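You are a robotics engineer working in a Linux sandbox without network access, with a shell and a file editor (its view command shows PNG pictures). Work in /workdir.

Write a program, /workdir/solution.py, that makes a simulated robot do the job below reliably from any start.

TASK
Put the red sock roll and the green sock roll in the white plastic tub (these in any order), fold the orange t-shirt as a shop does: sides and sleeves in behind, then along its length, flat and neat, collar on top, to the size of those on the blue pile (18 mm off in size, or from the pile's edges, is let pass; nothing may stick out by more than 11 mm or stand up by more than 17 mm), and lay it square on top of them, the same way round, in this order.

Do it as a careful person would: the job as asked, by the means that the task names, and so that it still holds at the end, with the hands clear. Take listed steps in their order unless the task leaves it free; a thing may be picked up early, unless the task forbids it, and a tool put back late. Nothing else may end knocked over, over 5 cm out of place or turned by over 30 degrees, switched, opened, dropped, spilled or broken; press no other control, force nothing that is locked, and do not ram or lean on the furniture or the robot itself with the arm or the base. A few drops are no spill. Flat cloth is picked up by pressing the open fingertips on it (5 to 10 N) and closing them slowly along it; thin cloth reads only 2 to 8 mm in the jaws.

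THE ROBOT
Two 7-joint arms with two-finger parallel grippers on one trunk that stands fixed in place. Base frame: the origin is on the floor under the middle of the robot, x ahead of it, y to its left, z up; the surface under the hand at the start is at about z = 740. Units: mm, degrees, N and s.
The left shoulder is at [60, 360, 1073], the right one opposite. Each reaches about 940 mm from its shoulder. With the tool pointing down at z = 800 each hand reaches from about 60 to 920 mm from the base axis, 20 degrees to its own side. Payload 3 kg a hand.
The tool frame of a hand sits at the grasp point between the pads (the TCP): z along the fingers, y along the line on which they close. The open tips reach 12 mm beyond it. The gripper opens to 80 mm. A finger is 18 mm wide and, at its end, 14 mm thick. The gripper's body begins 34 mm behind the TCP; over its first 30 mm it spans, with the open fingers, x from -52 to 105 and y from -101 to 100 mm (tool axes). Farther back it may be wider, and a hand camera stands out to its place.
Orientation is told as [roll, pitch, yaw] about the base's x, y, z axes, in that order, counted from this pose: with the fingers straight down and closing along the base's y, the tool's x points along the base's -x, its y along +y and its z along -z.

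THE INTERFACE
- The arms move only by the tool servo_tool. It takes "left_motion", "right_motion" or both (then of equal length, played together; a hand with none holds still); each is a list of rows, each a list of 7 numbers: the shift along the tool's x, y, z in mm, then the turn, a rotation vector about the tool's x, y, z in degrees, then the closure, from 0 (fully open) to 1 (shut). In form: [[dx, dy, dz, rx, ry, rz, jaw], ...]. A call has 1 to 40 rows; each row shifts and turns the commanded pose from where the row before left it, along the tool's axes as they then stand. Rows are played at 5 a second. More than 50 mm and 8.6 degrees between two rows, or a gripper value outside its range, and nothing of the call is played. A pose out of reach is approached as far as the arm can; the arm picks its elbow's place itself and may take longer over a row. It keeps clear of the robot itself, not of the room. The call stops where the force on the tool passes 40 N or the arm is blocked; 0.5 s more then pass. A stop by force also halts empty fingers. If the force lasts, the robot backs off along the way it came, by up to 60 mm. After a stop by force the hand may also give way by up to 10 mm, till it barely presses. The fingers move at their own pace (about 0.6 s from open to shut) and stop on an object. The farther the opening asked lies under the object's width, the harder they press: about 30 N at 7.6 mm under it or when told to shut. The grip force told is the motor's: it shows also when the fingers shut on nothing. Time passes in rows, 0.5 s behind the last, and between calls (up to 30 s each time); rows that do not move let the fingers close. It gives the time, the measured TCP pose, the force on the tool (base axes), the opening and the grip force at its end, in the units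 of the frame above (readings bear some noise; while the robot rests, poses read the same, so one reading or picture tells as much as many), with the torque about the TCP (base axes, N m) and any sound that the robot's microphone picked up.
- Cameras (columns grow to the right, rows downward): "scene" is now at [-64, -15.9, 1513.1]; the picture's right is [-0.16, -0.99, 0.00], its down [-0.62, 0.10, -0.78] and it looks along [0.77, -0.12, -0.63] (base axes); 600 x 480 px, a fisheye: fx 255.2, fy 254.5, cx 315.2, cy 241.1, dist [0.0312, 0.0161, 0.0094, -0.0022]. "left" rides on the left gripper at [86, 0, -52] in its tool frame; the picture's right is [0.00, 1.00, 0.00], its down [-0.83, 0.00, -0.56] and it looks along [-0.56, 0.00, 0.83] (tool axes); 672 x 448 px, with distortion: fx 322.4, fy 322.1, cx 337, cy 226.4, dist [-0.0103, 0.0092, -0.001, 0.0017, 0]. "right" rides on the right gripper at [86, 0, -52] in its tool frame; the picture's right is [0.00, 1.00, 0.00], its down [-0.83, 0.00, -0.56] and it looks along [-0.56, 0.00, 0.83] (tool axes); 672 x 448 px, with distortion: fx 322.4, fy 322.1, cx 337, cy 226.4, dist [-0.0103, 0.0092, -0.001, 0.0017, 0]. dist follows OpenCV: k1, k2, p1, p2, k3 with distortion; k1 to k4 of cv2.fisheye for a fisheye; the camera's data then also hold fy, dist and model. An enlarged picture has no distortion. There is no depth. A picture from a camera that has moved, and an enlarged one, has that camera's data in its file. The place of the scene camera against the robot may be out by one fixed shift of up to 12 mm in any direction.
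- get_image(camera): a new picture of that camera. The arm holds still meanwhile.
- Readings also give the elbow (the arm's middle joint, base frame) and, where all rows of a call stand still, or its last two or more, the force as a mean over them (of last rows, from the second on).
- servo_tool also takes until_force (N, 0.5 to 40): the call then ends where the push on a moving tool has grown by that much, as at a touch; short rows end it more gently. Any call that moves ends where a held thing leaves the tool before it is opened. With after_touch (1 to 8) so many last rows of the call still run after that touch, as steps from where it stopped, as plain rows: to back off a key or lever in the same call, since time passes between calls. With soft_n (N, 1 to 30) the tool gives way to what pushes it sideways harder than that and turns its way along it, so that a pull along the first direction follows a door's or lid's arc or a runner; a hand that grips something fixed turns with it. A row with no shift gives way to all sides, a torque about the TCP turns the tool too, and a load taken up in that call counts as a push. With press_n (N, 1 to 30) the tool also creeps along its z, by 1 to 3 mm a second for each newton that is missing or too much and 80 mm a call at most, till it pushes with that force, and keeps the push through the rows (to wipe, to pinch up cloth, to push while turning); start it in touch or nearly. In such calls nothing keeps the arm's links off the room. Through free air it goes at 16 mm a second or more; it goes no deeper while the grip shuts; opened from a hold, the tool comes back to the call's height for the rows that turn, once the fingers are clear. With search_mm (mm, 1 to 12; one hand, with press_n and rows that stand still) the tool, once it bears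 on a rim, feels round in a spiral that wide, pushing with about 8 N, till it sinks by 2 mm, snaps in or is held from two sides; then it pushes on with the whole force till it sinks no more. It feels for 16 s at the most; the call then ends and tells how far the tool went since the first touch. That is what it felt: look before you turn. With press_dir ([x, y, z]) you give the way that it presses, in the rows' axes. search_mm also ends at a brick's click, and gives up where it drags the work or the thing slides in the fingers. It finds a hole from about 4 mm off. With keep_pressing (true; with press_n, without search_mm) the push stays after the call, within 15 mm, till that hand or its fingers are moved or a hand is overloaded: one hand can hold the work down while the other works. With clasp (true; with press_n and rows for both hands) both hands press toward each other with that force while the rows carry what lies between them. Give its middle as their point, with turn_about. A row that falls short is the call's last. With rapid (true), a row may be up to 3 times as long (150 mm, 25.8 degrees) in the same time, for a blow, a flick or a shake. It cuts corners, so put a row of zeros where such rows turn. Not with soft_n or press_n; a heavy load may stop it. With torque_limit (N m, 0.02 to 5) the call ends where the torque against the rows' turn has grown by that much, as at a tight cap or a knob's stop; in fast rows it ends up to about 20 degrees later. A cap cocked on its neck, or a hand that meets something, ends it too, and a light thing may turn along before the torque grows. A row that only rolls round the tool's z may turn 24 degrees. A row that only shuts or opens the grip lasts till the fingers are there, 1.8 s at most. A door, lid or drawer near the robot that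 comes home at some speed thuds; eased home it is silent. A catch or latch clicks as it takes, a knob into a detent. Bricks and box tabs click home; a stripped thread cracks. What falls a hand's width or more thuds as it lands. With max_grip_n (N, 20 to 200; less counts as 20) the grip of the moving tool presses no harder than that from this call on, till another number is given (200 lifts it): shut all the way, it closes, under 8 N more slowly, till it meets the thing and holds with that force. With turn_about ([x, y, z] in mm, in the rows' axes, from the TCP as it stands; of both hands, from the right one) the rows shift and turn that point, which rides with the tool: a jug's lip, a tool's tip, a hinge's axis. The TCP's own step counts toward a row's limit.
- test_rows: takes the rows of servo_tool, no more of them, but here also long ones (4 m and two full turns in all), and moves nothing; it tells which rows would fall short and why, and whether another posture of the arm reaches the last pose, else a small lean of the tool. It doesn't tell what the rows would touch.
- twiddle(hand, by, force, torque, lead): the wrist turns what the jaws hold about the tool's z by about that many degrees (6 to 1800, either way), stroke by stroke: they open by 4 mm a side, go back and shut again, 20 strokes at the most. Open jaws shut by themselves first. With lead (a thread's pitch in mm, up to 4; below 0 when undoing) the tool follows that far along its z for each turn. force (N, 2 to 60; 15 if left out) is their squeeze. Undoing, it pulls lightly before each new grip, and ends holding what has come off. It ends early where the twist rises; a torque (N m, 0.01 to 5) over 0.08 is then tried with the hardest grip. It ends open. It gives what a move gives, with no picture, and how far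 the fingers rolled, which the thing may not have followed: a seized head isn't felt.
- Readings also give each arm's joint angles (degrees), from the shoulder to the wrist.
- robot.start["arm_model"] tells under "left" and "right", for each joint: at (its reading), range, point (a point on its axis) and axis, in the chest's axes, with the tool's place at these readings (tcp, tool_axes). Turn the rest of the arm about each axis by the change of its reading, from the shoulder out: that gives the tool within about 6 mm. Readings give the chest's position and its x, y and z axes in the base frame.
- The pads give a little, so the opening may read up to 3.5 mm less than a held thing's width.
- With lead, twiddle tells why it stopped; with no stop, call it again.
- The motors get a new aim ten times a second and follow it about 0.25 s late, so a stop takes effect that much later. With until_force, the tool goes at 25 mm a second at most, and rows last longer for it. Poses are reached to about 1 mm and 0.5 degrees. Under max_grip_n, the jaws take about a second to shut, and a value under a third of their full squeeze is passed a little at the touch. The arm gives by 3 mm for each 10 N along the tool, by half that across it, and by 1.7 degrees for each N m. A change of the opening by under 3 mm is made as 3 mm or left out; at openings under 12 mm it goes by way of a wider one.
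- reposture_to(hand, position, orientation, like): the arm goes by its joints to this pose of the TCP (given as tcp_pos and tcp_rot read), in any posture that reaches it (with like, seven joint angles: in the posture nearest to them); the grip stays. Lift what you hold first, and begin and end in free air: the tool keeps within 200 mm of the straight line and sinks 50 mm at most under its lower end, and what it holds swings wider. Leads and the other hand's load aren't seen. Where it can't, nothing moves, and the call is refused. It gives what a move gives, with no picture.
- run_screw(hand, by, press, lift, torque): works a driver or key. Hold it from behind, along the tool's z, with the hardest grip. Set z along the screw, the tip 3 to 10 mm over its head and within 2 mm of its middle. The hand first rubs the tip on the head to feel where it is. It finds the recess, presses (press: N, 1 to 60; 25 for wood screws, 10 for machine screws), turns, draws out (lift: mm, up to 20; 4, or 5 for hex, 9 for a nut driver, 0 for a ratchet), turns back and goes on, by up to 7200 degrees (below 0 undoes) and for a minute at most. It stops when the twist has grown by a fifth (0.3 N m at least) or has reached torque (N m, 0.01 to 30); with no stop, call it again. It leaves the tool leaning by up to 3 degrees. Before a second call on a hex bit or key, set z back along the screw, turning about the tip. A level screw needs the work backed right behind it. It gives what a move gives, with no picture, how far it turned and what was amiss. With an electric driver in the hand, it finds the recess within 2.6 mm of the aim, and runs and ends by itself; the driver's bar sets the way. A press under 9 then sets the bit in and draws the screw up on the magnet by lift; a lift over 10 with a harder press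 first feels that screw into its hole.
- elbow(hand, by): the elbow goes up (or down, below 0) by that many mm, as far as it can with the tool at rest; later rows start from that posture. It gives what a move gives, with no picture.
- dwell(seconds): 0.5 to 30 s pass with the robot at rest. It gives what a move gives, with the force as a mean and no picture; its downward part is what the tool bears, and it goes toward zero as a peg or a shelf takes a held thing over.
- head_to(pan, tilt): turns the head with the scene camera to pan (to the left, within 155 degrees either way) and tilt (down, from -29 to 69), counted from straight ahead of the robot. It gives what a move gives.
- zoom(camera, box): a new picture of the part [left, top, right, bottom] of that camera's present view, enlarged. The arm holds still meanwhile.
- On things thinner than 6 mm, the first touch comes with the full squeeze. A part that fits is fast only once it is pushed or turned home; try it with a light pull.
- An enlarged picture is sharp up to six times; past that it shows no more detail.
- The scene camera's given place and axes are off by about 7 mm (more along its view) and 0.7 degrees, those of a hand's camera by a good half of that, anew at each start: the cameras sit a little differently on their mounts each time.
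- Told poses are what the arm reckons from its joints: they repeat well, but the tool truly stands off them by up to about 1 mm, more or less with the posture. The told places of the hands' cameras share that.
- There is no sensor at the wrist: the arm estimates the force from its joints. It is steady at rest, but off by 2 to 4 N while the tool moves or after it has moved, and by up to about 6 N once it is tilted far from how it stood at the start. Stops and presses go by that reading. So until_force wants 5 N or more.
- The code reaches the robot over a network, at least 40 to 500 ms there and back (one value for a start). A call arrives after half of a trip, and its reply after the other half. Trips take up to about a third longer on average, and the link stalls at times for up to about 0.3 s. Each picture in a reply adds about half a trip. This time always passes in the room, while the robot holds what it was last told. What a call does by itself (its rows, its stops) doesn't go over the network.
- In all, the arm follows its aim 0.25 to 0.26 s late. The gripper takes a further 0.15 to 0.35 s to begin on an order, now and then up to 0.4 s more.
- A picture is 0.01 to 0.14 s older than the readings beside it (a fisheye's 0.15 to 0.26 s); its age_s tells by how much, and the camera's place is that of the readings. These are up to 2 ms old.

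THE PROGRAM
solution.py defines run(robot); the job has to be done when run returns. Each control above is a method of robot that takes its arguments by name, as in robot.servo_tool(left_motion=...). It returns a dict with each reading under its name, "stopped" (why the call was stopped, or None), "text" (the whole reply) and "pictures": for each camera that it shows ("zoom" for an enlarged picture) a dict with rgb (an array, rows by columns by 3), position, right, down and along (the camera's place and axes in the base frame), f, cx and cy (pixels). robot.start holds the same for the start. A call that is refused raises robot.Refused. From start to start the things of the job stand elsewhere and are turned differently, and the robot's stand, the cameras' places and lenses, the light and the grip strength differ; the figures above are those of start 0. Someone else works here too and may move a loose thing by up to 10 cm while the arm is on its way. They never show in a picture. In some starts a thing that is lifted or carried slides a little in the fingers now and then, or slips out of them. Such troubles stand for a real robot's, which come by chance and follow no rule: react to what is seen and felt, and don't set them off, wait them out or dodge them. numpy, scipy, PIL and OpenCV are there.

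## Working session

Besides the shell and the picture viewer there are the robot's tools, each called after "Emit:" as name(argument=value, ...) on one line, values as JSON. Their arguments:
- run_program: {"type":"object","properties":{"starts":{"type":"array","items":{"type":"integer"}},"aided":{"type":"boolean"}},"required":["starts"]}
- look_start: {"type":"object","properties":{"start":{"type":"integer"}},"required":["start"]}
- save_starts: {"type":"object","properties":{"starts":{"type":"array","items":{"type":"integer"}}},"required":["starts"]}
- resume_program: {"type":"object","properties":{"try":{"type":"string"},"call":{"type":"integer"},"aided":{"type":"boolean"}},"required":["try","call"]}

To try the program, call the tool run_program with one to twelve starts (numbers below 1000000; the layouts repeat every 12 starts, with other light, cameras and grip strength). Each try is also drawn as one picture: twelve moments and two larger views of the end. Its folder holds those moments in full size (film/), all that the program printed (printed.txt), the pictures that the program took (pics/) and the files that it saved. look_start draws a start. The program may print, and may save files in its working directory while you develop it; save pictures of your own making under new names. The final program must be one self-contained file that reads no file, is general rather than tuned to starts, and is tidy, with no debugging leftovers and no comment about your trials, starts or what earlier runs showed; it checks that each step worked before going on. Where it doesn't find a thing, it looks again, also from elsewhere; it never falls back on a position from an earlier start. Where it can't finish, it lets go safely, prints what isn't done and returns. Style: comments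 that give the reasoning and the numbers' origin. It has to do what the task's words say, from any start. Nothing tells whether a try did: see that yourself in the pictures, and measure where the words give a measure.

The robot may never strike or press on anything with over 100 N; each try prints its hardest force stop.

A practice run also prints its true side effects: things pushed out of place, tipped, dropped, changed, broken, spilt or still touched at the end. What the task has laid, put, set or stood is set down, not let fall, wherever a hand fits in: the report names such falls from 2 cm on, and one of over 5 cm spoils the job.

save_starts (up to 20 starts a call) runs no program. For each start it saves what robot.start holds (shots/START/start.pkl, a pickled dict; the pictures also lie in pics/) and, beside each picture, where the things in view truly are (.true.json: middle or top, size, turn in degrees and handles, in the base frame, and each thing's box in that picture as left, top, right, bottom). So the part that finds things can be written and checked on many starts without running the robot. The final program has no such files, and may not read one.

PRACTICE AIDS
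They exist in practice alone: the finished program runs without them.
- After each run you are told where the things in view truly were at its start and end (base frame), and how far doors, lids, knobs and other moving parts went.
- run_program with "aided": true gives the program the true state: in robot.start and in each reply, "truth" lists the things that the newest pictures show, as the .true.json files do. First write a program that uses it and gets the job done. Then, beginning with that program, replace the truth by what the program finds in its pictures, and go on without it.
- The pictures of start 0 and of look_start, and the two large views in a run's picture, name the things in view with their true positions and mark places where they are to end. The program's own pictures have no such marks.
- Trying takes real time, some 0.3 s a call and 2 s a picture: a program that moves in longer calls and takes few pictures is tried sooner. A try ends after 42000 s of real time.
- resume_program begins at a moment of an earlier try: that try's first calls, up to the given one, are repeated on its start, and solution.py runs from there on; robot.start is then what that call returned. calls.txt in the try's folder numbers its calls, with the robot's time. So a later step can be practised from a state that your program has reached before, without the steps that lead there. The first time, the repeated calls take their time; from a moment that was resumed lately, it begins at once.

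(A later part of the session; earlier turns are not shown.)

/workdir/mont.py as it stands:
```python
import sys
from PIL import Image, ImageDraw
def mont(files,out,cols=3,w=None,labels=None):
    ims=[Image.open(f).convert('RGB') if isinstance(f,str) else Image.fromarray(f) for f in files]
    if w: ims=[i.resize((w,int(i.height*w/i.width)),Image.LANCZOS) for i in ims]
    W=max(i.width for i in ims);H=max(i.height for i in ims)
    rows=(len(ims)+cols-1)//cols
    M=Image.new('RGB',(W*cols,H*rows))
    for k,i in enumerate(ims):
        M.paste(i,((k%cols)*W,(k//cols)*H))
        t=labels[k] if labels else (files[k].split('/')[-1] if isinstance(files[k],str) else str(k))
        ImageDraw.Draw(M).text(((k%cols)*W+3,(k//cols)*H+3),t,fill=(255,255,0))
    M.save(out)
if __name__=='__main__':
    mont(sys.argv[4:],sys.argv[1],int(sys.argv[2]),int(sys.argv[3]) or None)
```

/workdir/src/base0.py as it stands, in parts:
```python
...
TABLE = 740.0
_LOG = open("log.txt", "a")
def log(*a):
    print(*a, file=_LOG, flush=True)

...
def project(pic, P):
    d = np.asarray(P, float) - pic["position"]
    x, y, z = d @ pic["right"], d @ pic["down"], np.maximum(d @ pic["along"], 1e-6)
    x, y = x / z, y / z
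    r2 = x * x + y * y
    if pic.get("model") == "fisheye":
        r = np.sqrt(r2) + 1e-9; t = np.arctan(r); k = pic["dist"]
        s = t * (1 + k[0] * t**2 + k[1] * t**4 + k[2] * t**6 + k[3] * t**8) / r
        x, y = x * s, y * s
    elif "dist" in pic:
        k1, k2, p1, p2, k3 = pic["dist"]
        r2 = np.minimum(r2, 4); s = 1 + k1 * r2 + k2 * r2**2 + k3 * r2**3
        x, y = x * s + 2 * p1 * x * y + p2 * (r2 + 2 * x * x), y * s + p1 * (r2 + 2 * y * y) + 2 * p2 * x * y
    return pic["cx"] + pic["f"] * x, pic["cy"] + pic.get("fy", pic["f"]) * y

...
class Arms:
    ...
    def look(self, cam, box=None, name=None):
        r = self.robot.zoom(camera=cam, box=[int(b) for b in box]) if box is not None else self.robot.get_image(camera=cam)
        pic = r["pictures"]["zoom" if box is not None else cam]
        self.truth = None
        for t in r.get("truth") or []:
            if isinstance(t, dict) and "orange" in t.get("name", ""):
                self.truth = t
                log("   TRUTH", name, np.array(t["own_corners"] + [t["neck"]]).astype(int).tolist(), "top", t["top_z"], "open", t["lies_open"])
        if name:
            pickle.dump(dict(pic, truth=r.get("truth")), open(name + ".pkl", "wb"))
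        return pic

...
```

View /workdir/view/a.png

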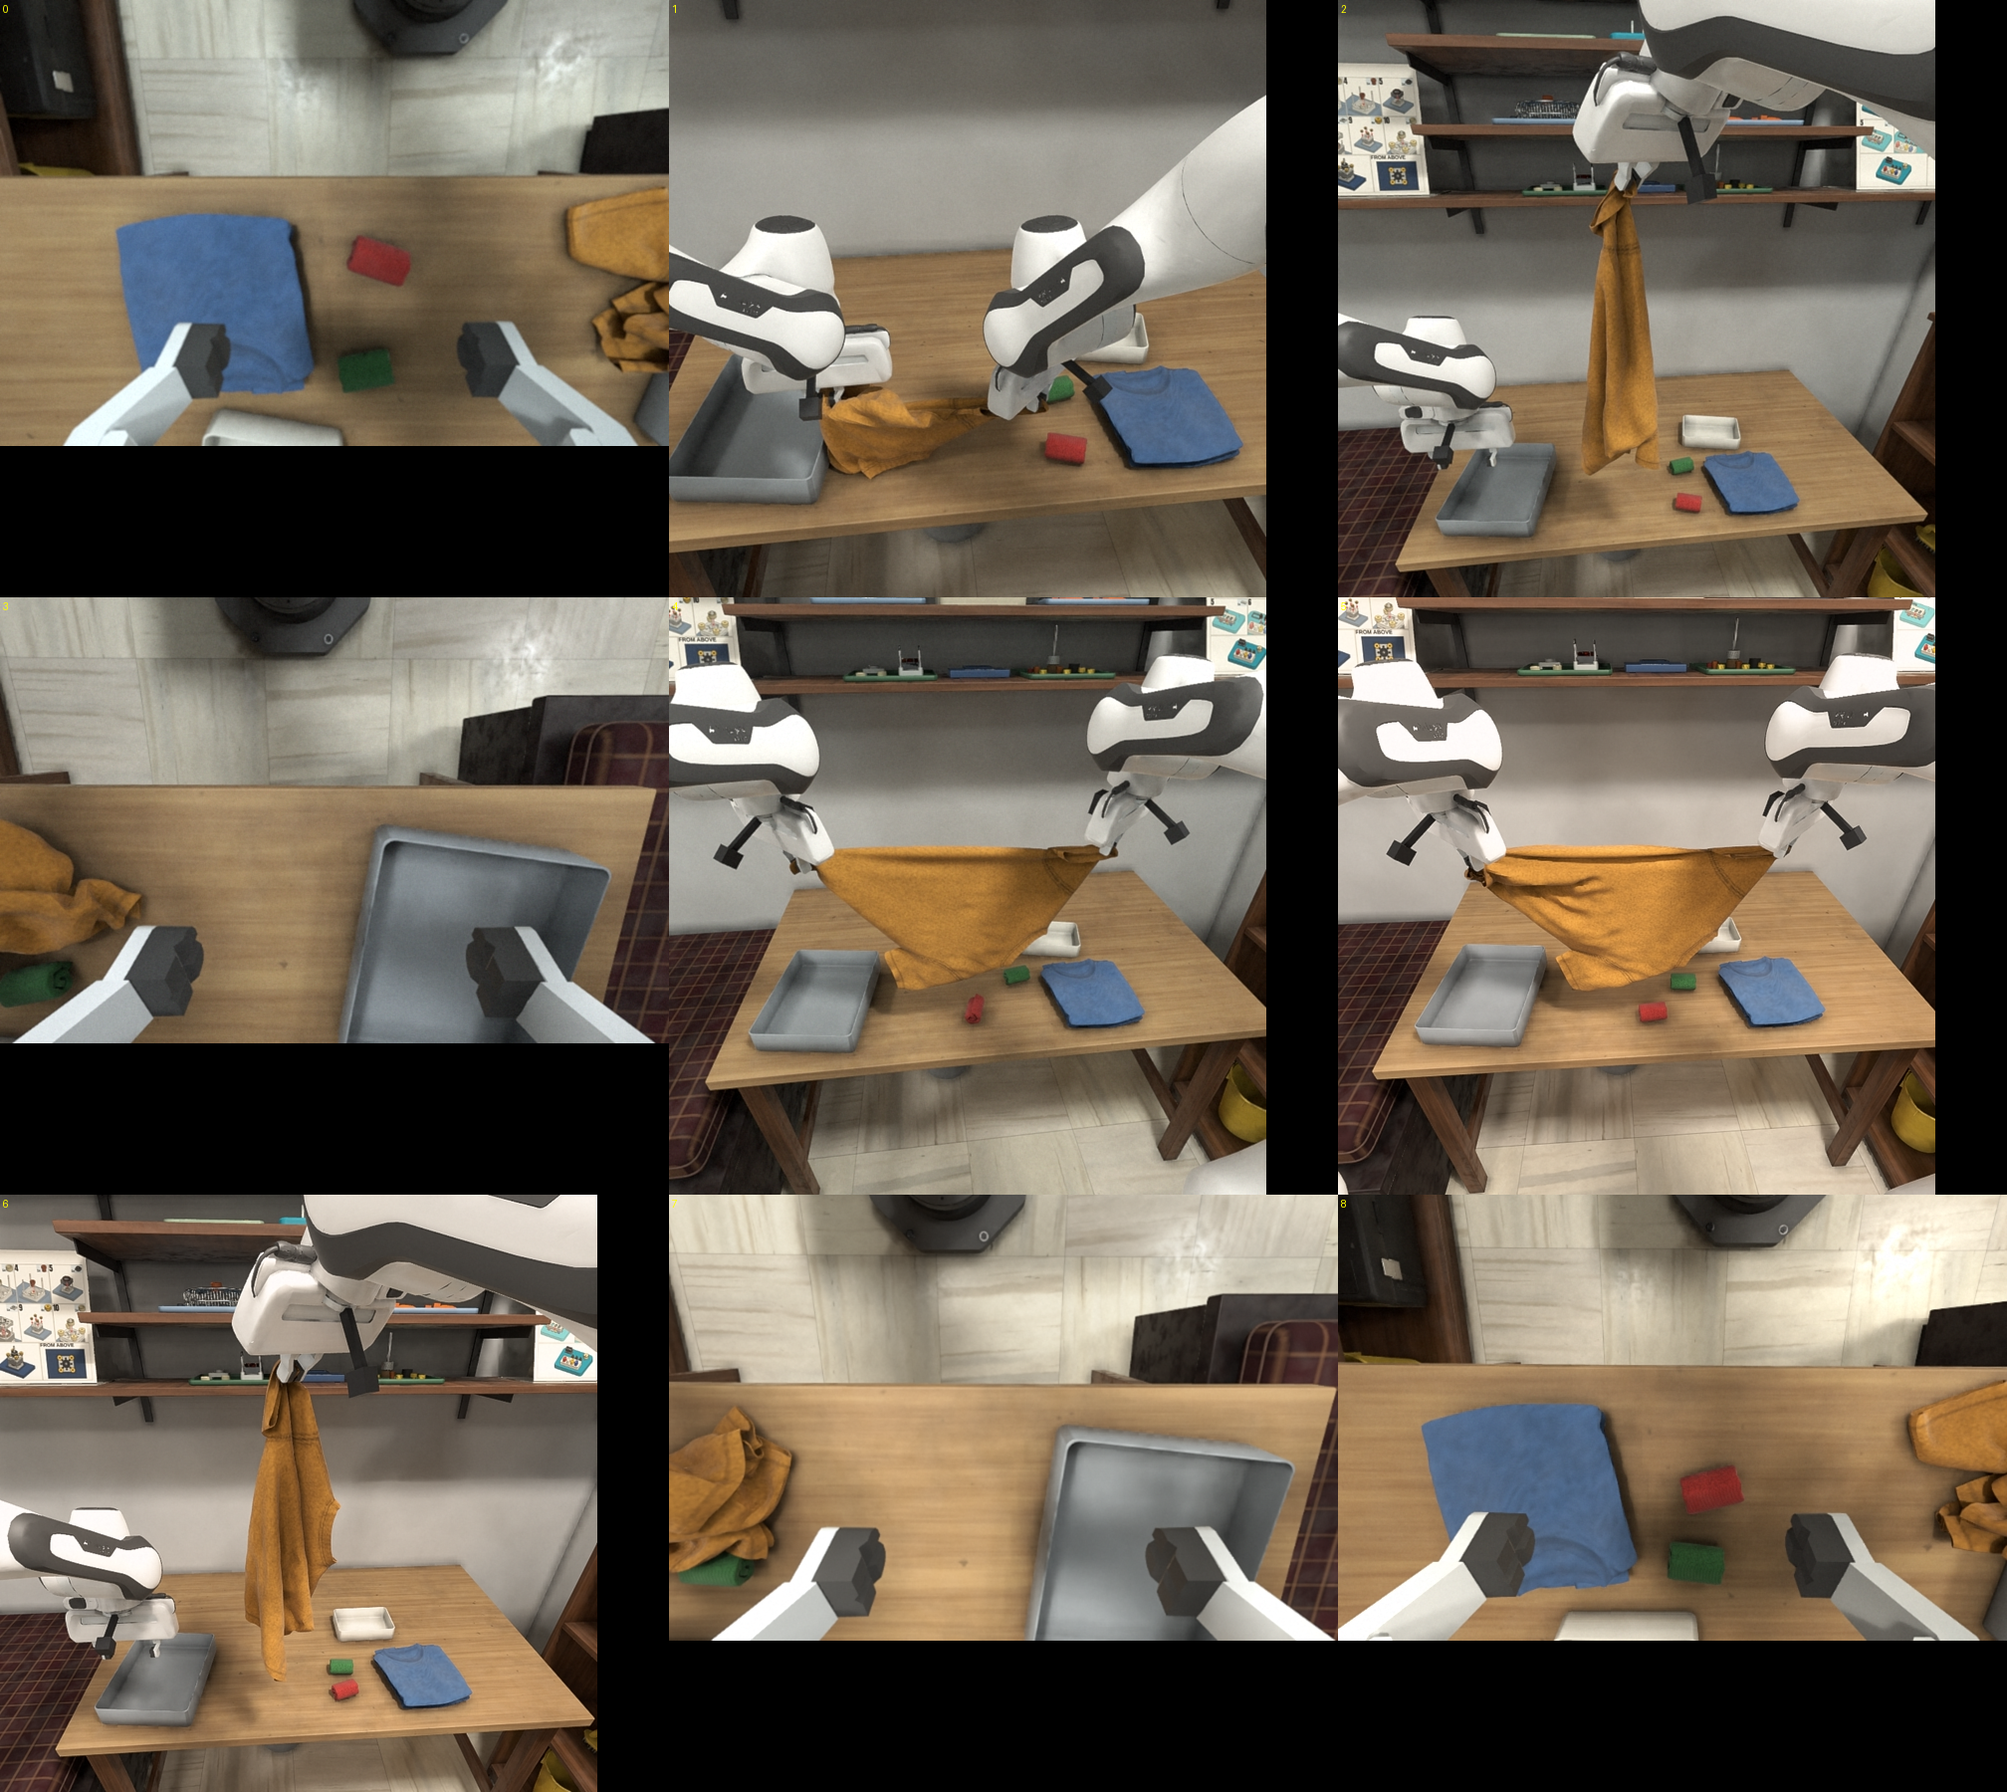

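```bash
cd /workdir
grep -h -i "force\b\|N)" runs/005_start{0,1,3,9,12,13}/log.txt | cut -c1-260
cat > colstat.py <<'E'
import pickle,json,numpy as np,cv2
exec(open('src/base0.py').read().replace('open("log.txt", "a")','None'))
S={}
for i in range(20):
    s=pickle.load(open(f'shots/{i}/start.pkl','rb'))
    T={}
    for c in ('scene','left','right'):
        for t in json.load(open(f'shots/{i}/pics/000_{c}.true.json'))['things']: T.setdefault(t['name'],t)
    for c in ('left','right'):
        p=s['pictures'][c]; im=cv2.GaussianBlur(p['rgb'],(0,0),1.2).astype(float)+3
        def samp(P):
            u,v=project(p,np.array(P,float)); ok=(u>5)&(u<667)&(v>5)&(v<310)
            return np.log(im[v[ok].astype(int),u[ok].astype(int)])
        mid=(T['grey laundry basket']['centre'][1]+T['red sock roll']['centre'][1])/2
        g=lambda c,r,z:[[c[0]+a,c[1]+b,z] for a in np.linspace(-r,r,9) for b in np.linspace(-r,r,9)]
        w=np.median(samp(g([680,mid],100,740)+g([680,mid+50],50,740)),0)
        S.setdefault('woodabs',[]).append([[w[0]-w[1],w[2]-w[1],w[1]]])
        for n,r,z in (('red sock roll',12,775),('green sock roll',12,775),('orange t-shirt',50,785),('folded blue t-shirt',70,781),('tub',30,770),('wood',100,740),('basket',0,0)):
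            if n=='wood': x=samp(g([680,mid],100,740))
            elif n=='basket':
                b=T['grey laundry basket']['centre']; x=samp(g([b[0]+125,b[1]],8,770)+g([b[0]-125,b[1]],8,770))
            elif n in T: x=samp(g(T[n].get('centre',T[n].get('top')),r,z))
            else: continue
            x=x-w
            if len(x): S.setdefault(n,[]).append(np.c_[x[:,0]-x[:,1],x[:,2]-x[:,1],x[:,1]])
for n,v in S.items():
    v=np.vstack(v); print(n,len(v),np.round(np.percentile(v,[1,10,50,90,99],axis=0).T,2).tolist())
E
python3 colstat.py
```

```text
  t=38.3 (+3.5, 13 rows) real 47 l [645.9, 256.9, 812.5] [  2   0 -76] w30.0 Fz-1.8 stopped in row 13 (left hand): the force on the tool passed its limit at 79 N (the readings are from after the stop); the commanded pose is now the measured one stops so far: 1
  t=32.4 (+3.7, 14 rows) real 35 l [553.3, 212.9, 811.2] [  0   0 -91] w30.0 Fz-1.4 stopped in row 14 (left hand): the force on the tool passed its limit at 40 N (the readings are from after the stop); the commanded pose is now the measured one stops so far: 1
  t=33.6 (+1.2, 9 rows) real 40 l [554.4, 213.0, 782.5] [  0   0 -91] w30.0 Fz0.5 stopped in row 2 (left hand): the force on the tool passed its limit at 115 N (the readings are from after the stop); the commanded pose is now the measured one stops so far: 2, 
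  t=39.7 (+1.3, 7 rows) real 73 l [651.3, 161.1, 766.8] [ -1   0 -94] w20.0 Fz5.4 stopped in row 3 (left hand): the force on the tool passed its limit at 51 N (the readings are from after the stop); the commanded pose is now the measured one stops so far: 1, t
  t=34.8 (+1.4, 7 rows) real 66 l [640.2, 172.3, 766.2] [  0   0 -84] w37.8 Fz11.2 stopped in row 3 (left hand): the force on the tool passed its limit at 50 N (the readings are from after the stop); the commanded pose is now the measured one stops so far: 1, 
  t=36.2 (+3.4, 14 rows) real 49 l [677.3, 253.7, 812.3] [  0   0 -87] w40.0 Fz1.5 stopped in row 14 (left hand): the force on the tool passed its limit at 56 N (the readings are from after the stop); the commanded pose is now the measured one stops so far: 1,
  t=37.2 (+1.0, 9 rows) real 45 l [679.3, 253.4, 811.8] [  1   0 -87] w39.8 Fz4.8 stopped in row 2 (left hand): the force on the tool passed its limit at 51 N (the readings are from after the stop); the commanded pose is now the measured one stops so far: 2, t
  t=39.0 (+4.3, 15 rows) real 70 l [672.5, 213.5, 821.1] [ -1   0 -97] w40.0 Fz4.2 stopped in row 15 (left hand): the force on the tool passed its limit at 60 N (the readings are from after the stop); the commanded pose is now the measured one stops so far: 1,
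numpy/_core/fromnumeric.py:3860: RuntimeWarning: Mean of empty slice.
  return _methods._mean(a, axis=axis, dtype=dtype,
numpy/_core/_methods.py:136: RuntimeWarning: invalid value encountered in divide
  ret = um.true_divide(
Traceback (most recent call last):
  File "/workdir/colstat.py", line 14, in <module>
    mid=(T['grey laundry basket']['centre'][1]+T['red sock roll']['centre'][1])/2
         ~^^^^^^^^^^^^^^^^^^^^^^^
KeyError: 'grey laundry basket'
```

```bash
cd /workdir
sed -i "s/    for c in ('left','right'):/    if 'grey laundry basket' not in T or i==10: continue\n    for c in ('left','right'):/; s/w=np.median(samp(g(\[680,mid\],100,740)+g(\[680,mid+50\],50,740)),0)/w=np.median(samp(g([680,mid],100,740)+g([680,mid+150],20,740)+g([680,mid-150],20,740)+g([560,mid-250],10,740)+g([560,mid+200],10,740)),0)/" colstat.py; python3 colstat.py 2>&1 | tail; python3 -c "
import json
for i in range(20):
  for c in ('scene','left','right'):
    for t in json.load(open(f'shots/{i}/pics/000_{c}.true.json'))['things']:
      if 'white' in t['name']: print(t)
" | head -1
```

```text
woodabs 36 [[0.13, 0.15, 0.21, 0.25, 0.27], [-0.36, -0.35, -0.29, -0.24, -0.21], [4.41, 4.56, 4.71, 4.91, 4.96]]
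green sock roll 2296 [[-0.78, -0.75, -0.66, -0.45, -0.04], [-0.24, -0.21, -0.15, -0.06, -0.01], [-0.6, -0.5, -0.25, 0.17, 0.26]]
orange t-shirt 1385 [[0.09, 0.11, 0.16, 0.2, 0.25], [-0.58, -0.49, -0.41, -0.29, -0.22], [-0.63, -0.3, 0.04, 0.25, 0.37]]
wood 2788 [[-0.04, -0.03, -0.0, 0.04, 0.08], [-0.12, -0.08, -0.03, 0.0, 0.03], [-0.21, -0.08, 0.17, 0.31, 0.39]]
basket 2392 [[-0.26, -0.24, -0.19, 0.14, 0.21], [-0.47, -0.37, 0.26, 0.31, 0.34], [-0.59, -0.3, 0.0, 0.2, 0.31]]
red sock roll 1684 [[0.05, 0.55, 0.73, 0.82, 0.87], [0.03, 0.19, 0.23, 0.26, 0.27], [-1.2, -0.9, -0.66, -0.41, -0.2]]
folded blue t-shirt 1452 [[-0.54, -0.52, -0.48, -0.45, -0.39], [0.52, 0.56, 0.6, 0.63, 0.64], [-0.45, -0.21, 0.0, 0.13, 0.21]]
tub 111 [[-0.24, -0.24, -0.2, -0.16, -0.15], [0.2, 0.21, 0.24, 0.3, 0.31], [0.51, 0.63, 0.67, 0.72, 0.89]]
{'name': 'white plastic tub', 'centre': [917.0, -275.0, 762.0], 'size': [180.0, 125.0, 45.0], 'yaw': -90.0, 'tilt': 0, 'foot_top_z': [740.0, 785.0], 'box': [393, 210, 433, 237]}
```

```bash
cd /workdir; cat > src/a_head.py <<'E'
"""Put two sock rolls in the tub, fold the orange t-shirt and lay it on the blue pile."""
import cv2
import numpy as np
from scipy.optimize import least_squares
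from scipy.spatial.transform import Rotation

HANDS = ("left", "right")
OTHER = {"left": "right", "right": "left"}
SIDE = {"left": 1.0, "right": -1.0}           # sign of the arm's side along the base's y

TABLE = 740.0                                 # height of the top, from the robot's description
TIPS = 12.0                                   # the finger tips reach this far beyond the TCP
SHUT = 0.0                                    # jaw openings are given in mm throughout
OPEN = 80.0


class Trouble(Exception):
    """A step did not work and there is no safe way to go on with it."""


def unit(v):
    v = np.asarray(v, float)
    return v / (np.linalg.norm(v) + 1e-9)


def heading(degrees):
    return np.array([np.cos(np.radians(degrees)), np.sin(np.radians(degrees))])


def bearing(v):
    return float(np.degrees(np.arctan2(v[1], v[0])))


def across(v):
    """The flat vector a quarter turn to the left of v."""
    return np.array([-v[1], v[0]], float)


def wrap(degrees, period=360.0):
    return (degrees + period / 2) % period - period / 2


class Box:
    """An upright box on the table: middle, bearing of its length, length, width, top height."""

    def __init__(self, middle, turn, length, width, top):
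        self.middle, self.turn = np.asarray(middle, float), turn
        self.length, self.width, self.top = length, width, top

    def local(self, points):
        d = np.asarray(points, float)[..., :2] - self.middle
        return d @ heading(self.turn), d @ across(heading(self.turn))

    def gap(self, points):
        """Flat distance of points from the box, below zero inside it."""
        a, b = self.local(points)
        a, b = np.abs(a) - self.length / 2, np.abs(b) - self.width / 2
        return np.hypot(np.maximum(a, 0), np.maximum(b, 0)) + np.minimum(np.maximum(a, b), 0)

    def corners(self):
        a, b = heading(self.turn) * self.length / 2, across(heading(self.turn)) * self.width / 2
        return self.middle + np.array([a + b, a - b, -a - b, -a + b])
E
cat > src/b_arms.py <<'E'


# ---------------------------------------------------------------- arms
# A pose is [x, y, z, yaw, lean x, lean y, opening]: the fingers point down, are turned by yaw
# about the vertical, and their tips are then swung by the lean (degrees) toward that flat
# direction. Unlike a rotation matrix this keeps count of which way round the wrist is wound.

DOWN = np.diag([-1.0, 1.0, -1.0])             # tool axes with the fingers down and yaw 0
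ROW_SHIFT, ROW_TURN = 48.0, 8.3               # just under the limits of a row, 50 mm and 8.6 degrees
ROW_ROLL = 22.0                               # a row that only rolls may turn 24 degrees
# From the arm model: the wrist centre lies 207 mm behind the TCP and 88 mm to the side, and is
# 719 mm from the shoulder with the elbow straight. The margin keeps the elbow a little bent.
WRIST_BACK, WRIST_ASIDE, WRIST_REACH = 207.0, 88.0, 706.0


def shoulder(hand):
    return np.array([60.0, 360.0 * SIDE[hand], 1073.0])


def pose(xy, z, yaw=0.0, opening=OPEN, lean=(0.0, 0.0)):
    return np.array([xy[0], xy[1], z, yaw, lean[0], lean[1], opening], float)


def changed(p, xy=None, z=None, yaw=None, opening=None, lean=None):
    """A copy of pose p with the named parts replaced."""
    return pose(p[:2] if xy is None else xy, p[2] if z is None else z, p[3] if yaw is None else yaw,
                p[6] if opening is None else opening, p[4:6] if lean is None else lean)


def swing(lean):
    return Rotation.from_rotvec([lean[1], -lean[0], 0.0], degrees=True).as_matrix()


def tool_axes(p):
    return swing(p[4:6]) @ Rotation.from_euler("z", p[3], degrees=True).as_matrix() @ DOWN


def wrist_distance(hand, p):
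    along = tool_axes(p)[:, 2]
    out = p[:3] - WRIST_BACK * along - shoulder(hand)
    return np.linalg.norm(out - WRIST_ASIDE * unit(out - (out @ along) * along))


def within_reach(hand, p, most=60.0):
    """Pose p, with the tips leaned away from the shoulder as far as the arm's length needs."""
    away = unit(p[:2] - shoulder(hand)[:2])
    for extra in np.arange(0.0, most + 0.1, 1.0):
        q = changed(p, lean=p[4:6] + extra * away)
        if wrist_distance(hand, q) <= WRIST_REACH:
            return q
    return None


def yaw_fits(hand, xy, yaw):
    """The last joint turns 209 degrees one way and 119 the other, counted from the arm's plane."""
    turn = (yaw - bearing(np.asarray(xy) - shoulder(hand)[:2])) * SIDE[hand]
    return -197.0 < turn < 107.0


def hand_points(p):
    """Points on the underside of the gripper's body, its camera and the fingers' outer faces."""
    body = [(x, y, -34.0) for x in (-34, 0, 34) for y in np.linspace(-101, 101, 9)]
    body += [(-52, y, -50.0) for y in (-40, 0, 40)]
    camera = [(x, y, -34.0) for x in (65, 85, 105) for y in (-25, 0, 25)]
    half = p[6] / 2
    fingers = [(x, s * (half + d), z) for x in (-10, 10) for s in (-1, 1) for d, z in ((16, 0.0), (32, -22.0))]
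    return p[:3] + np.array(body + camera + fingers) @ tool_axes(p).T


def clearance(p, boxes):
    """Least distance of the hand from the table and from the boxes on it."""
    points = hand_points(p)
    least = points[:, 2].min() - TABLE
    for box in boxes:
        least = min(least, np.maximum(box.gap(points), points[:, 2] - box.top).min())
    return least


class Arms:
    """Moves both hands through poses given in the base frame."""

    def __init__(self, robot):
        self.robot = robot
        self.now = robot.start
        self.yaw = {h: 0.0 for h in HANDS}
        self.opening = {h: self.width(h) for h in HANDS}

    def width(self, hand):
        return self.now[hand + "_width"]

    def force(self, hand):
        return np.array(self.now[hand + "_ft_force"], float)

    def holds(self, hand):
        """Cloth reads 2 to 8 mm in shut jaws, empty ones read 0."""
        return self.opening[hand] == SHUT and self.width(hand) > 0.8

    def at(self, hand):
        """The measured pose, with the opening last asked for."""
        axes = Rotation.from_euler("xyz", self.now[hand + "_tcp_rot"], degrees=True).as_matrix() @ DOWN
        lean = unit(axes[:2, 2]) * np.degrees(np.arccos(np.clip(-axes[2, 2], -1, 1)))
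        yaw = bearing((swing(lean).T @ axes @ DOWN)[:2, 0])
        yaw = self.yaw[hand] + wrap(yaw - self.yaw[hand])
        return np.array([*self.now[hand + "_tcp_pos"], yaw, *lean, self.opening[hand]])

    def _rows(self, hand, poses):
        rows, last = [], self.at(hand)
        for p in poses:
            axes = tool_axes(last)
            turn = Rotation.from_matrix(axes.T @ tool_axes(p)).as_rotvec(degrees=True)
            rows.append([float(v) for v in (*(axes.T @ (p[:3] - last[:3])), *turn, 1 - p[6] / OPEN)])
            last = p
        return rows

    def _leg(self, begin, end, rows, speed):
        """Equal steps for all hands from one set of poses to the next, each within a row's limits."""
        for hand in begin:
            rows = max(rows, int(np.ceil(np.linalg.norm(end[hand][:3] - begin[hand][:3]) / speed)))
        while True:
            steps = {}
            for hand in begin:
                line = [begin[hand] + (end[hand] - begin[hand]) * k / rows for k in range(rows + 1)]
                steps[hand] = [line[0]] + [within_reach(hand, p) for p in line[1:]]
                if any(p is None for p in steps[hand]):
                    raise Trouble("the %s hand cannot reach %s" % (hand, np.round(end[hand][:3])))
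            turn = max(np.degrees(Rotation.from_matrix(tool_axes(p).T @ tool_axes(q)).magnitude())
                       for s in steps.values() for p, q in zip(s, s[1:]))
            wound = max(abs(end[h][3] - begin[h][3]) / rows for h in begin)
            if max(turn, wound) <= ROW_TURN or rows > 60:
                return {hand: s[1:] for hand, s in steps.items()}
            rows += 1

    def go(self, *legs, **options):
        """Play legs, each {hand: pose} with an optional "speed" (mm a row) or least number of "rows".

        A hand that a leg does not name stays where it is. Returns False if a call was cut short.
        """
        hands = [h for h in HANDS if any(h in leg for leg in legs)]
        path = {h: [] for h in hands}
        last = {h: self.at(h) for h in hands}
        for leg in legs:
            end = {h: leg.get(h, last[h]) for h in hands}
            steps = self._leg(last, end, leg.get("rows", 1), leg.get("speed", ROW_SHIFT))
            for hand in hands:
                path[hand] += steps[hand]
                last[hand] = steps[hand][-1]
        for k in range(0, len(path[hands[0]]), 40):
            part = {h: path[h][k:k + 40] for h in hands}
            self.now = self.robot.servo_tool(**{h + "_motion": self._rows(h, part[h]) for h in hands}, **options)
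            off = {h: np.linalg.norm(np.array(part[h])[:, :3] - self.now[h + "_tcp_pos"], axis=1) for h in hands}
            cut = bool(self.now["stopped"]) or "out of reach" in self.now["text"]
            reached = int(np.argmin(sum(off.values()))) if cut else -1
            for hand in hands:
                self.yaw[hand], self.opening[hand] = part[hand][reached][3], part[hand][reached][6]
            if cut:
                return False
        return True

    def must(self, *legs, **options):
        if not self.go(*legs, **options):
            raise Trouble("a move was cut short: %s" % (self.now["stopped"] or "out of reach"))
E
cat > src/c_vision.py <<'E'


# ---------------------------------------------------------------- seeing
# Pictures are redrawn as plans: views from straight above of a level plane, GRID mm to a pixel,
# with the far side up and the robot's left on the left.

GRID = 1.5
PLAN_X = 1150.0 - GRID * np.arange(500)
PLAN_Y = 750.0 - GRID * np.arange(1060)


def project(picture, points):
    """Column and row at which points of the base frame appear in a picture."""
    d = np.asarray(points, float) - picture["position"]
    depth = np.maximum(d @ picture["along"], 1e-6)
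    x, y = d @ picture["right"] / depth, d @ picture["down"] / depth
    if picture.get("model") == "fisheye":
        r = np.hypot(x, y) + 1e-9
        t, k = np.arctan(r), picture["dist"]
        s = t * (1 + k[0] * t ** 2 + k[1] * t ** 4 + k[2] * t ** 6 + k[3] * t ** 8) / r
        x, y = x * s, y * s
    elif "dist" in picture:
        k1, k2, p1, p2, k3 = picture["dist"]
        r2 = np.minimum(x * x + y * y, 4.0)
        s = 1 + k1 * r2 + k2 * r2 ** 2 + k3 * r2 ** 3
        x, y = (x * s + 2 * p1 * x * y + p2 * (r2 + 2 * x * x), y * s + p1 * (r2 + 2 * y * y) + 2 * p2 * x * y)
    return picture["cx"] + picture["f"] * x, picture["cy"] + picture.get("fy", picture["f"]) * y


def to_base(rows, columns):
    return np.stack([PLAN_X[0] - GRID * np.asarray(rows), PLAN_Y[0] - GRID * np.asarray(columns)], -1)


def to_plan(points):
    """Column and row in a plan of flat points."""
    points = np.asarray(points, float)
    return np.stack([(PLAN_Y[0] - points[..., 1]) / GRID, (PLAN_X[0] - points[..., 0]) / GRID], -1)


def plan(picture, z, layer):
    """A layer (an array the size of the picture) redrawn on the level plane at height z."""
    grid = np.stack(np.broadcast_arrays(PLAN_X[:, None], PLAN_Y[None, :], z), -1).astype(np.float32)
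    u, v = project(picture, grid)
    return cv2.remap(layer, u.astype(np.float32), v.astype(np.float32), cv2.INTER_LINEAR)


def unhidden(picture):
    """Pixels of a hand camera that its own open fingers, low on both sides, cannot cover."""
    v, u = np.indices(picture["rgb"].shape[:2])
    return ((v - picture["cy"] < 0.22 * picture["f"]) | (np.abs(u - picture["cx"]) < 0.3 * picture["f"]))


def tints(picture):
    """Log red/green, log blue/green and log brightness, each less that of the wooden top.

    Ratios do not change in a shadow, and taking the wood's off removes the camera's colour cast.
    """
    logs = np.log(cv2.GaussianBlur(picture["rgb"], (0, 0), 0.7).astype(np.float32) + 3)
    t = np.dstack([logs[..., 0] - logs[..., 1], logs[..., 2] - logs[..., 1], logs[..., 1]])
    # Under all casts the wood's ratios lie near 0.2 and -0.3; the search starts there.
    some, wood = t[::3, ::3].reshape(-1, 3), np.array([0.2, -0.3, 4.7])
    for spread in (0.17, 0.1, 0.07):
        near = (np.abs(some[:, :2] - wood[:2]).max(1) < spread) & (some[:, 2] > 4.0)
        if near.sum() > 200:
            wood = np.median(some[near], axis=0)
    return t - wood.astype(np.float32)


def coloured(picture, colour):
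    """Mask of a colour. The bounds lie about half way between its tints and the wood's (0, 0)."""
    red, blue, light = np.moveaxis(tints(picture), -1, 0)
    if colour == "orange":                    # tints about (0.16, -0.41)
        mask = (red - blue > 0.27) & (blue < -0.14) & (red > -0.02) & (red < 0.45) & (light > -2.0)
    elif colour == "red":                     # (0.73, 0.23)
        mask = (red > 0.42) & (light > -1.8)
    elif colour == "green":                   # (-0.66, -0.15)
        mask = (red < -0.3) & (blue < 0.12) & (red + blue < -0.35) & (light > -1.8)
    elif colour == "blue":                    # (-0.48, 0.6), against grey as well
        mask = (blue - red > 0.72) & (blue > 0.35)
    else:                                     # white or grey, (-0.2, 0.25)
        mask = (blue - red > 0.24) & (blue - red < 0.72) & (blue > 0.1) & (light > (-0.1 if colour == "white" else -1.6))
    return mask.astype(np.float32)


def patches(mask, least):
    """The connected patches of a plan mask with at least that area (mm2), largest first."""
    count, labels, stats, _ = cv2.connectedComponentsWithStats(mask.astype(np.uint8), connectivity=4)
    order = sorted(range(1, count), key=lambda k: -stats[k, cv2.CC_STAT_AREA])
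    return [labels == k for k in order if stats[k, cv2.CC_STAT_AREA] * GRID ** 2 >= least]


def points_of(mask):
    return to_base(*np.nonzero(mask))


def opened(mask, size):
    disc = cv2.getStructuringElement(cv2.MORPH_ELLIPSE, (size, size))
    return cv2.morphologyEx(mask.astype(np.uint8), cv2.MORPH_OPEN, disc) > 0


def box_round(points, top):
    middle, (a, b), turn = cv2.minAreaRect(points.astype(np.float32))
    return Box(middle, wrap(turn if a >= b else turn + 90, 180), max(a, b) + GRID, min(a, b) + GRID, top)


# colour, the lowest and highest level of its outline, its top, and its rough length and width
THINGS = {
    "red sock roll": ("red", 754.0, 770.0, 785.0, 64.0, 53.0),
    "green sock roll": ("green", 754.0, 770.0, 785.0, 64.0, 53.0),
    "tub": ("white", 750.0, 785.0, 785.0, 180.0, 125.0),
    "basket": ("grey", 750.0, 800.0, 800.0, 305.0, 230.0),
    "pile": ("blue", 750.0, 776.0, 781.0, 244.0, 215.0),
}


def find_box(picture, name):
    """The footprint of a thing that is wholly in view, or None.

    Redrawn at its top's height, a thing's sides smear toward the camera; redrawn at its foot's,
    away from it. What both plans share is the footprint.
    """
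    colour, low, high, top, length, width = THINGS[name]
    mask, clear = coloured(picture, colour), unhidden(picture).astype(np.float32)
    if name in ("basket", "tub"):             # what lies in them belongs to their footprint
        for content in ("orange",) if name == "basket" else ("red", "green"):
            mask = np.maximum(mask, cv2.dilate(coloured(picture, content), np.ones((5, 5))))
    shared = (plan(picture, low, mask * clear) > 0.5) & (plan(picture, high, mask * clear) > 0.5)
    unseen = cv2.dilate((plan(picture, high, clear) < 0.5).astype(np.uint8), np.ones((5, 5))) > 0
    for patch in patches(opened(shared, 3), 0.45 * length * width):
        box = box_round(points_of(patch), top)
        if abs(box.length / length - 1) < 0.25 and abs(box.width / width - 1) < 0.25 and not (patch & unseen).any():
            return box
    return None


def shirt_mask(picture, z=TABLE + 4):
    """The orange shirt in the plan at height z, or None."""
    found = patches(opened(plan(picture, z, coloured(picture, "orange")) > 0.5, 3), 2500.0)
    return found[0] if found else None
E
cat > dev.py <<'E'
import json, glob, os, pickle, numpy as np, cv2
from PIL import Image
def load_src(*names):
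    g={}
    fs=sorted(glob.glob('/workdir/src/[a-y]_*.py'))
    exec(compile(''.join(open(f).read() for f in fs),'sol','exec'),g)
    return g
def load_pic(path):
    path=path.replace('.png','').replace('.json','')
    p=json.load(open(path+'.json'))
    for k in ('position','right','down','along'): p[k]=np.array(p[k],float)
    p['rgb']=np.array(Image.open(path+'.png').convert('RGB'))
    return p
E
cat > t_find.py <<'E'
from dev import *
g=load_src(); import time
key={'red sock roll':'red','green sock roll':'green','tub':'tub','basket':'basket','pile':'blue'}
for i in range(20):
    s=pickle.load(open(f'shots/{i}/start.pkl','rb')); T=[]
    for c in ('scene','left','right'): T+=json.load(open(f'shots/{i}/pics/000_{c}.true.json'))['things']
    o=''
    for n in key:
        t0=time.time(); b=g['find_box'](s['pictures']['left' if n=='basket' else 'right'],n); dt=time.time()-t0
        t=sorted([t for t in T if key[n] in t['name']],key=lambda t:-t.get('centre',t.get('top'))[2])
        if b is None or not t: o+=' %s none;'%n[:4]; continue
        t=t[0]; c=np.array(t.get('centre',t.get('top')))[:2]
        o+=' %s %s %.0f %.0fx%.0f;'%(n[:4],np.round(b.middle-c).astype(int),g['wrap'](b.turn-t['yaw']-(90 if n in('pile','basket') else 0),180),b.length,b.width)
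    print(i,o,'%.2f'%dt)
E
python3 t_find.py
```

```text
0  red  none; gree [6 0] -1 71x43; tub [12 -3] 1 185x135; bask none; pile none; 0.07
1  red  [-6 -8] 0 66x41; gree [-7 -6] -1 68x45; tub [-6 -8] -1 184x128; bask none; pile none; 0.07
2  red  none; gree [-2 -1] 1 66x42; tub none; bask none; pile [ 1 -1] 1 220x203; 0.07
3  red  [-4 -3] -1 68x40; gree [-3  0] 3 66x48; tub none; bask [-7  4] 1 300x228; pile none; 0.07
4  red  none; gree [-13  -3] 4 68x42; tub [-14  -3] -0 180x128; bask none; pile [-11  -3] 1 221x204; 0.07
5  red  none; gree [-3  0] -0 68x41; tub none; bask none; pile [1 2] 0 219x201; 0.07
6  red  none; gree [-5  1] -0 73x40; tub [-7  3] 1 180x126; bask none; pile [-3  0] 2 219x202; 0.07
7  red  none; gree [-10  -3] 0 66x40; tub none; bask none; pile [-11  -2] -0 222x199; 0.07
8  red  none; gree [-1  5] 2 67x43; tub none; bask none; pile none; 0.08
9  red  none; gree [-2  1] 1 68x44; tub none; bask none; pile none; 0.07
10  red  none; gree none; tub none; bask none; pile none; 0.07
11  red  none; gree [-7  1] 0 66x40; tub none; bask none; pile [-5  1] 1 219x199; 0.07
12  red  none; gree [-1 10] 1 67x40; tub none; bask none; pile [-2  8] 0 227x201; 0.07
13  red  none; gree [-3  1] 1 67x42; tub none; bask none; pile [-4 -1] -0 224x200; 0.07
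14  red  [-3  4] 1 69x41; gree [1 2] 1 69x45; tub none; bask none; pile none; 0.07
15  red  none; gree [-3  6] 3 68x42; tub none; bask none; pile [-3 -2] 0 226x208; 0.07
16  red  none; gree [-2 -3] 1 68x42; tub none; bask none; pile none; 0.07
17  red  none; gree [-2  3] 2 67x42; tub [4 6] -1 175x128; bask none; pile [-1  1] 1 227x208; 0.07
18  red  none; gree [-4  2] -0 73x40; tub [-3  1] -0 183x130; bask none; pile [-4 -1] 1 225x206; 0.07
19  red  none; gree [ 0 -1] -0 66x40; tub [ 0 -2] 0 181x130; bask none; pile [ 0 -2] -0 223x201; 0.07
```

```bash
cd /workdir; cat > t1.py <<'E'
from dev import *
from mont import mont
g=load_src()
ims=[]
for f in ('runs/003_start0/pics/000_right','runs/003_start0/pics/003_right','runs/005_start7/pics/000_left'):
    p=load_pic(f); gr=np.log(p['rgb'].astype(np.float32).mean(2)+5)
    a=g['plan'](p,740.,gr); hp=cv2.GaussianBlur(a,(0,0),0.9)-cv2.GaussianBlur(a,(0,0),5)
    ims.append(np.dstack([np.clip(128+hp*3000,0,255).astype(np.uint8)]*3)[100:450,300:900])
p=load_pic('runs/003_start0/pics/003_right'); a=g['plan'](p,778.,p['rgb']).copy()
for m,t,c in (([698,-389],15,(255,0,0)),([705,-393],13,(0,255,0))):
    cv2.polylines(a,[np.round(g['to_plan'](g['Box'](m,t,244,215,0).corners())).astype(np.int32)],True,c)
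ims.append(cv2.resize(a[190:410,620:900],None,fx=2,fy=2))
mont(ims,'view/a.png',2)
E
python3 t1.py
```

```text
(no output)
```

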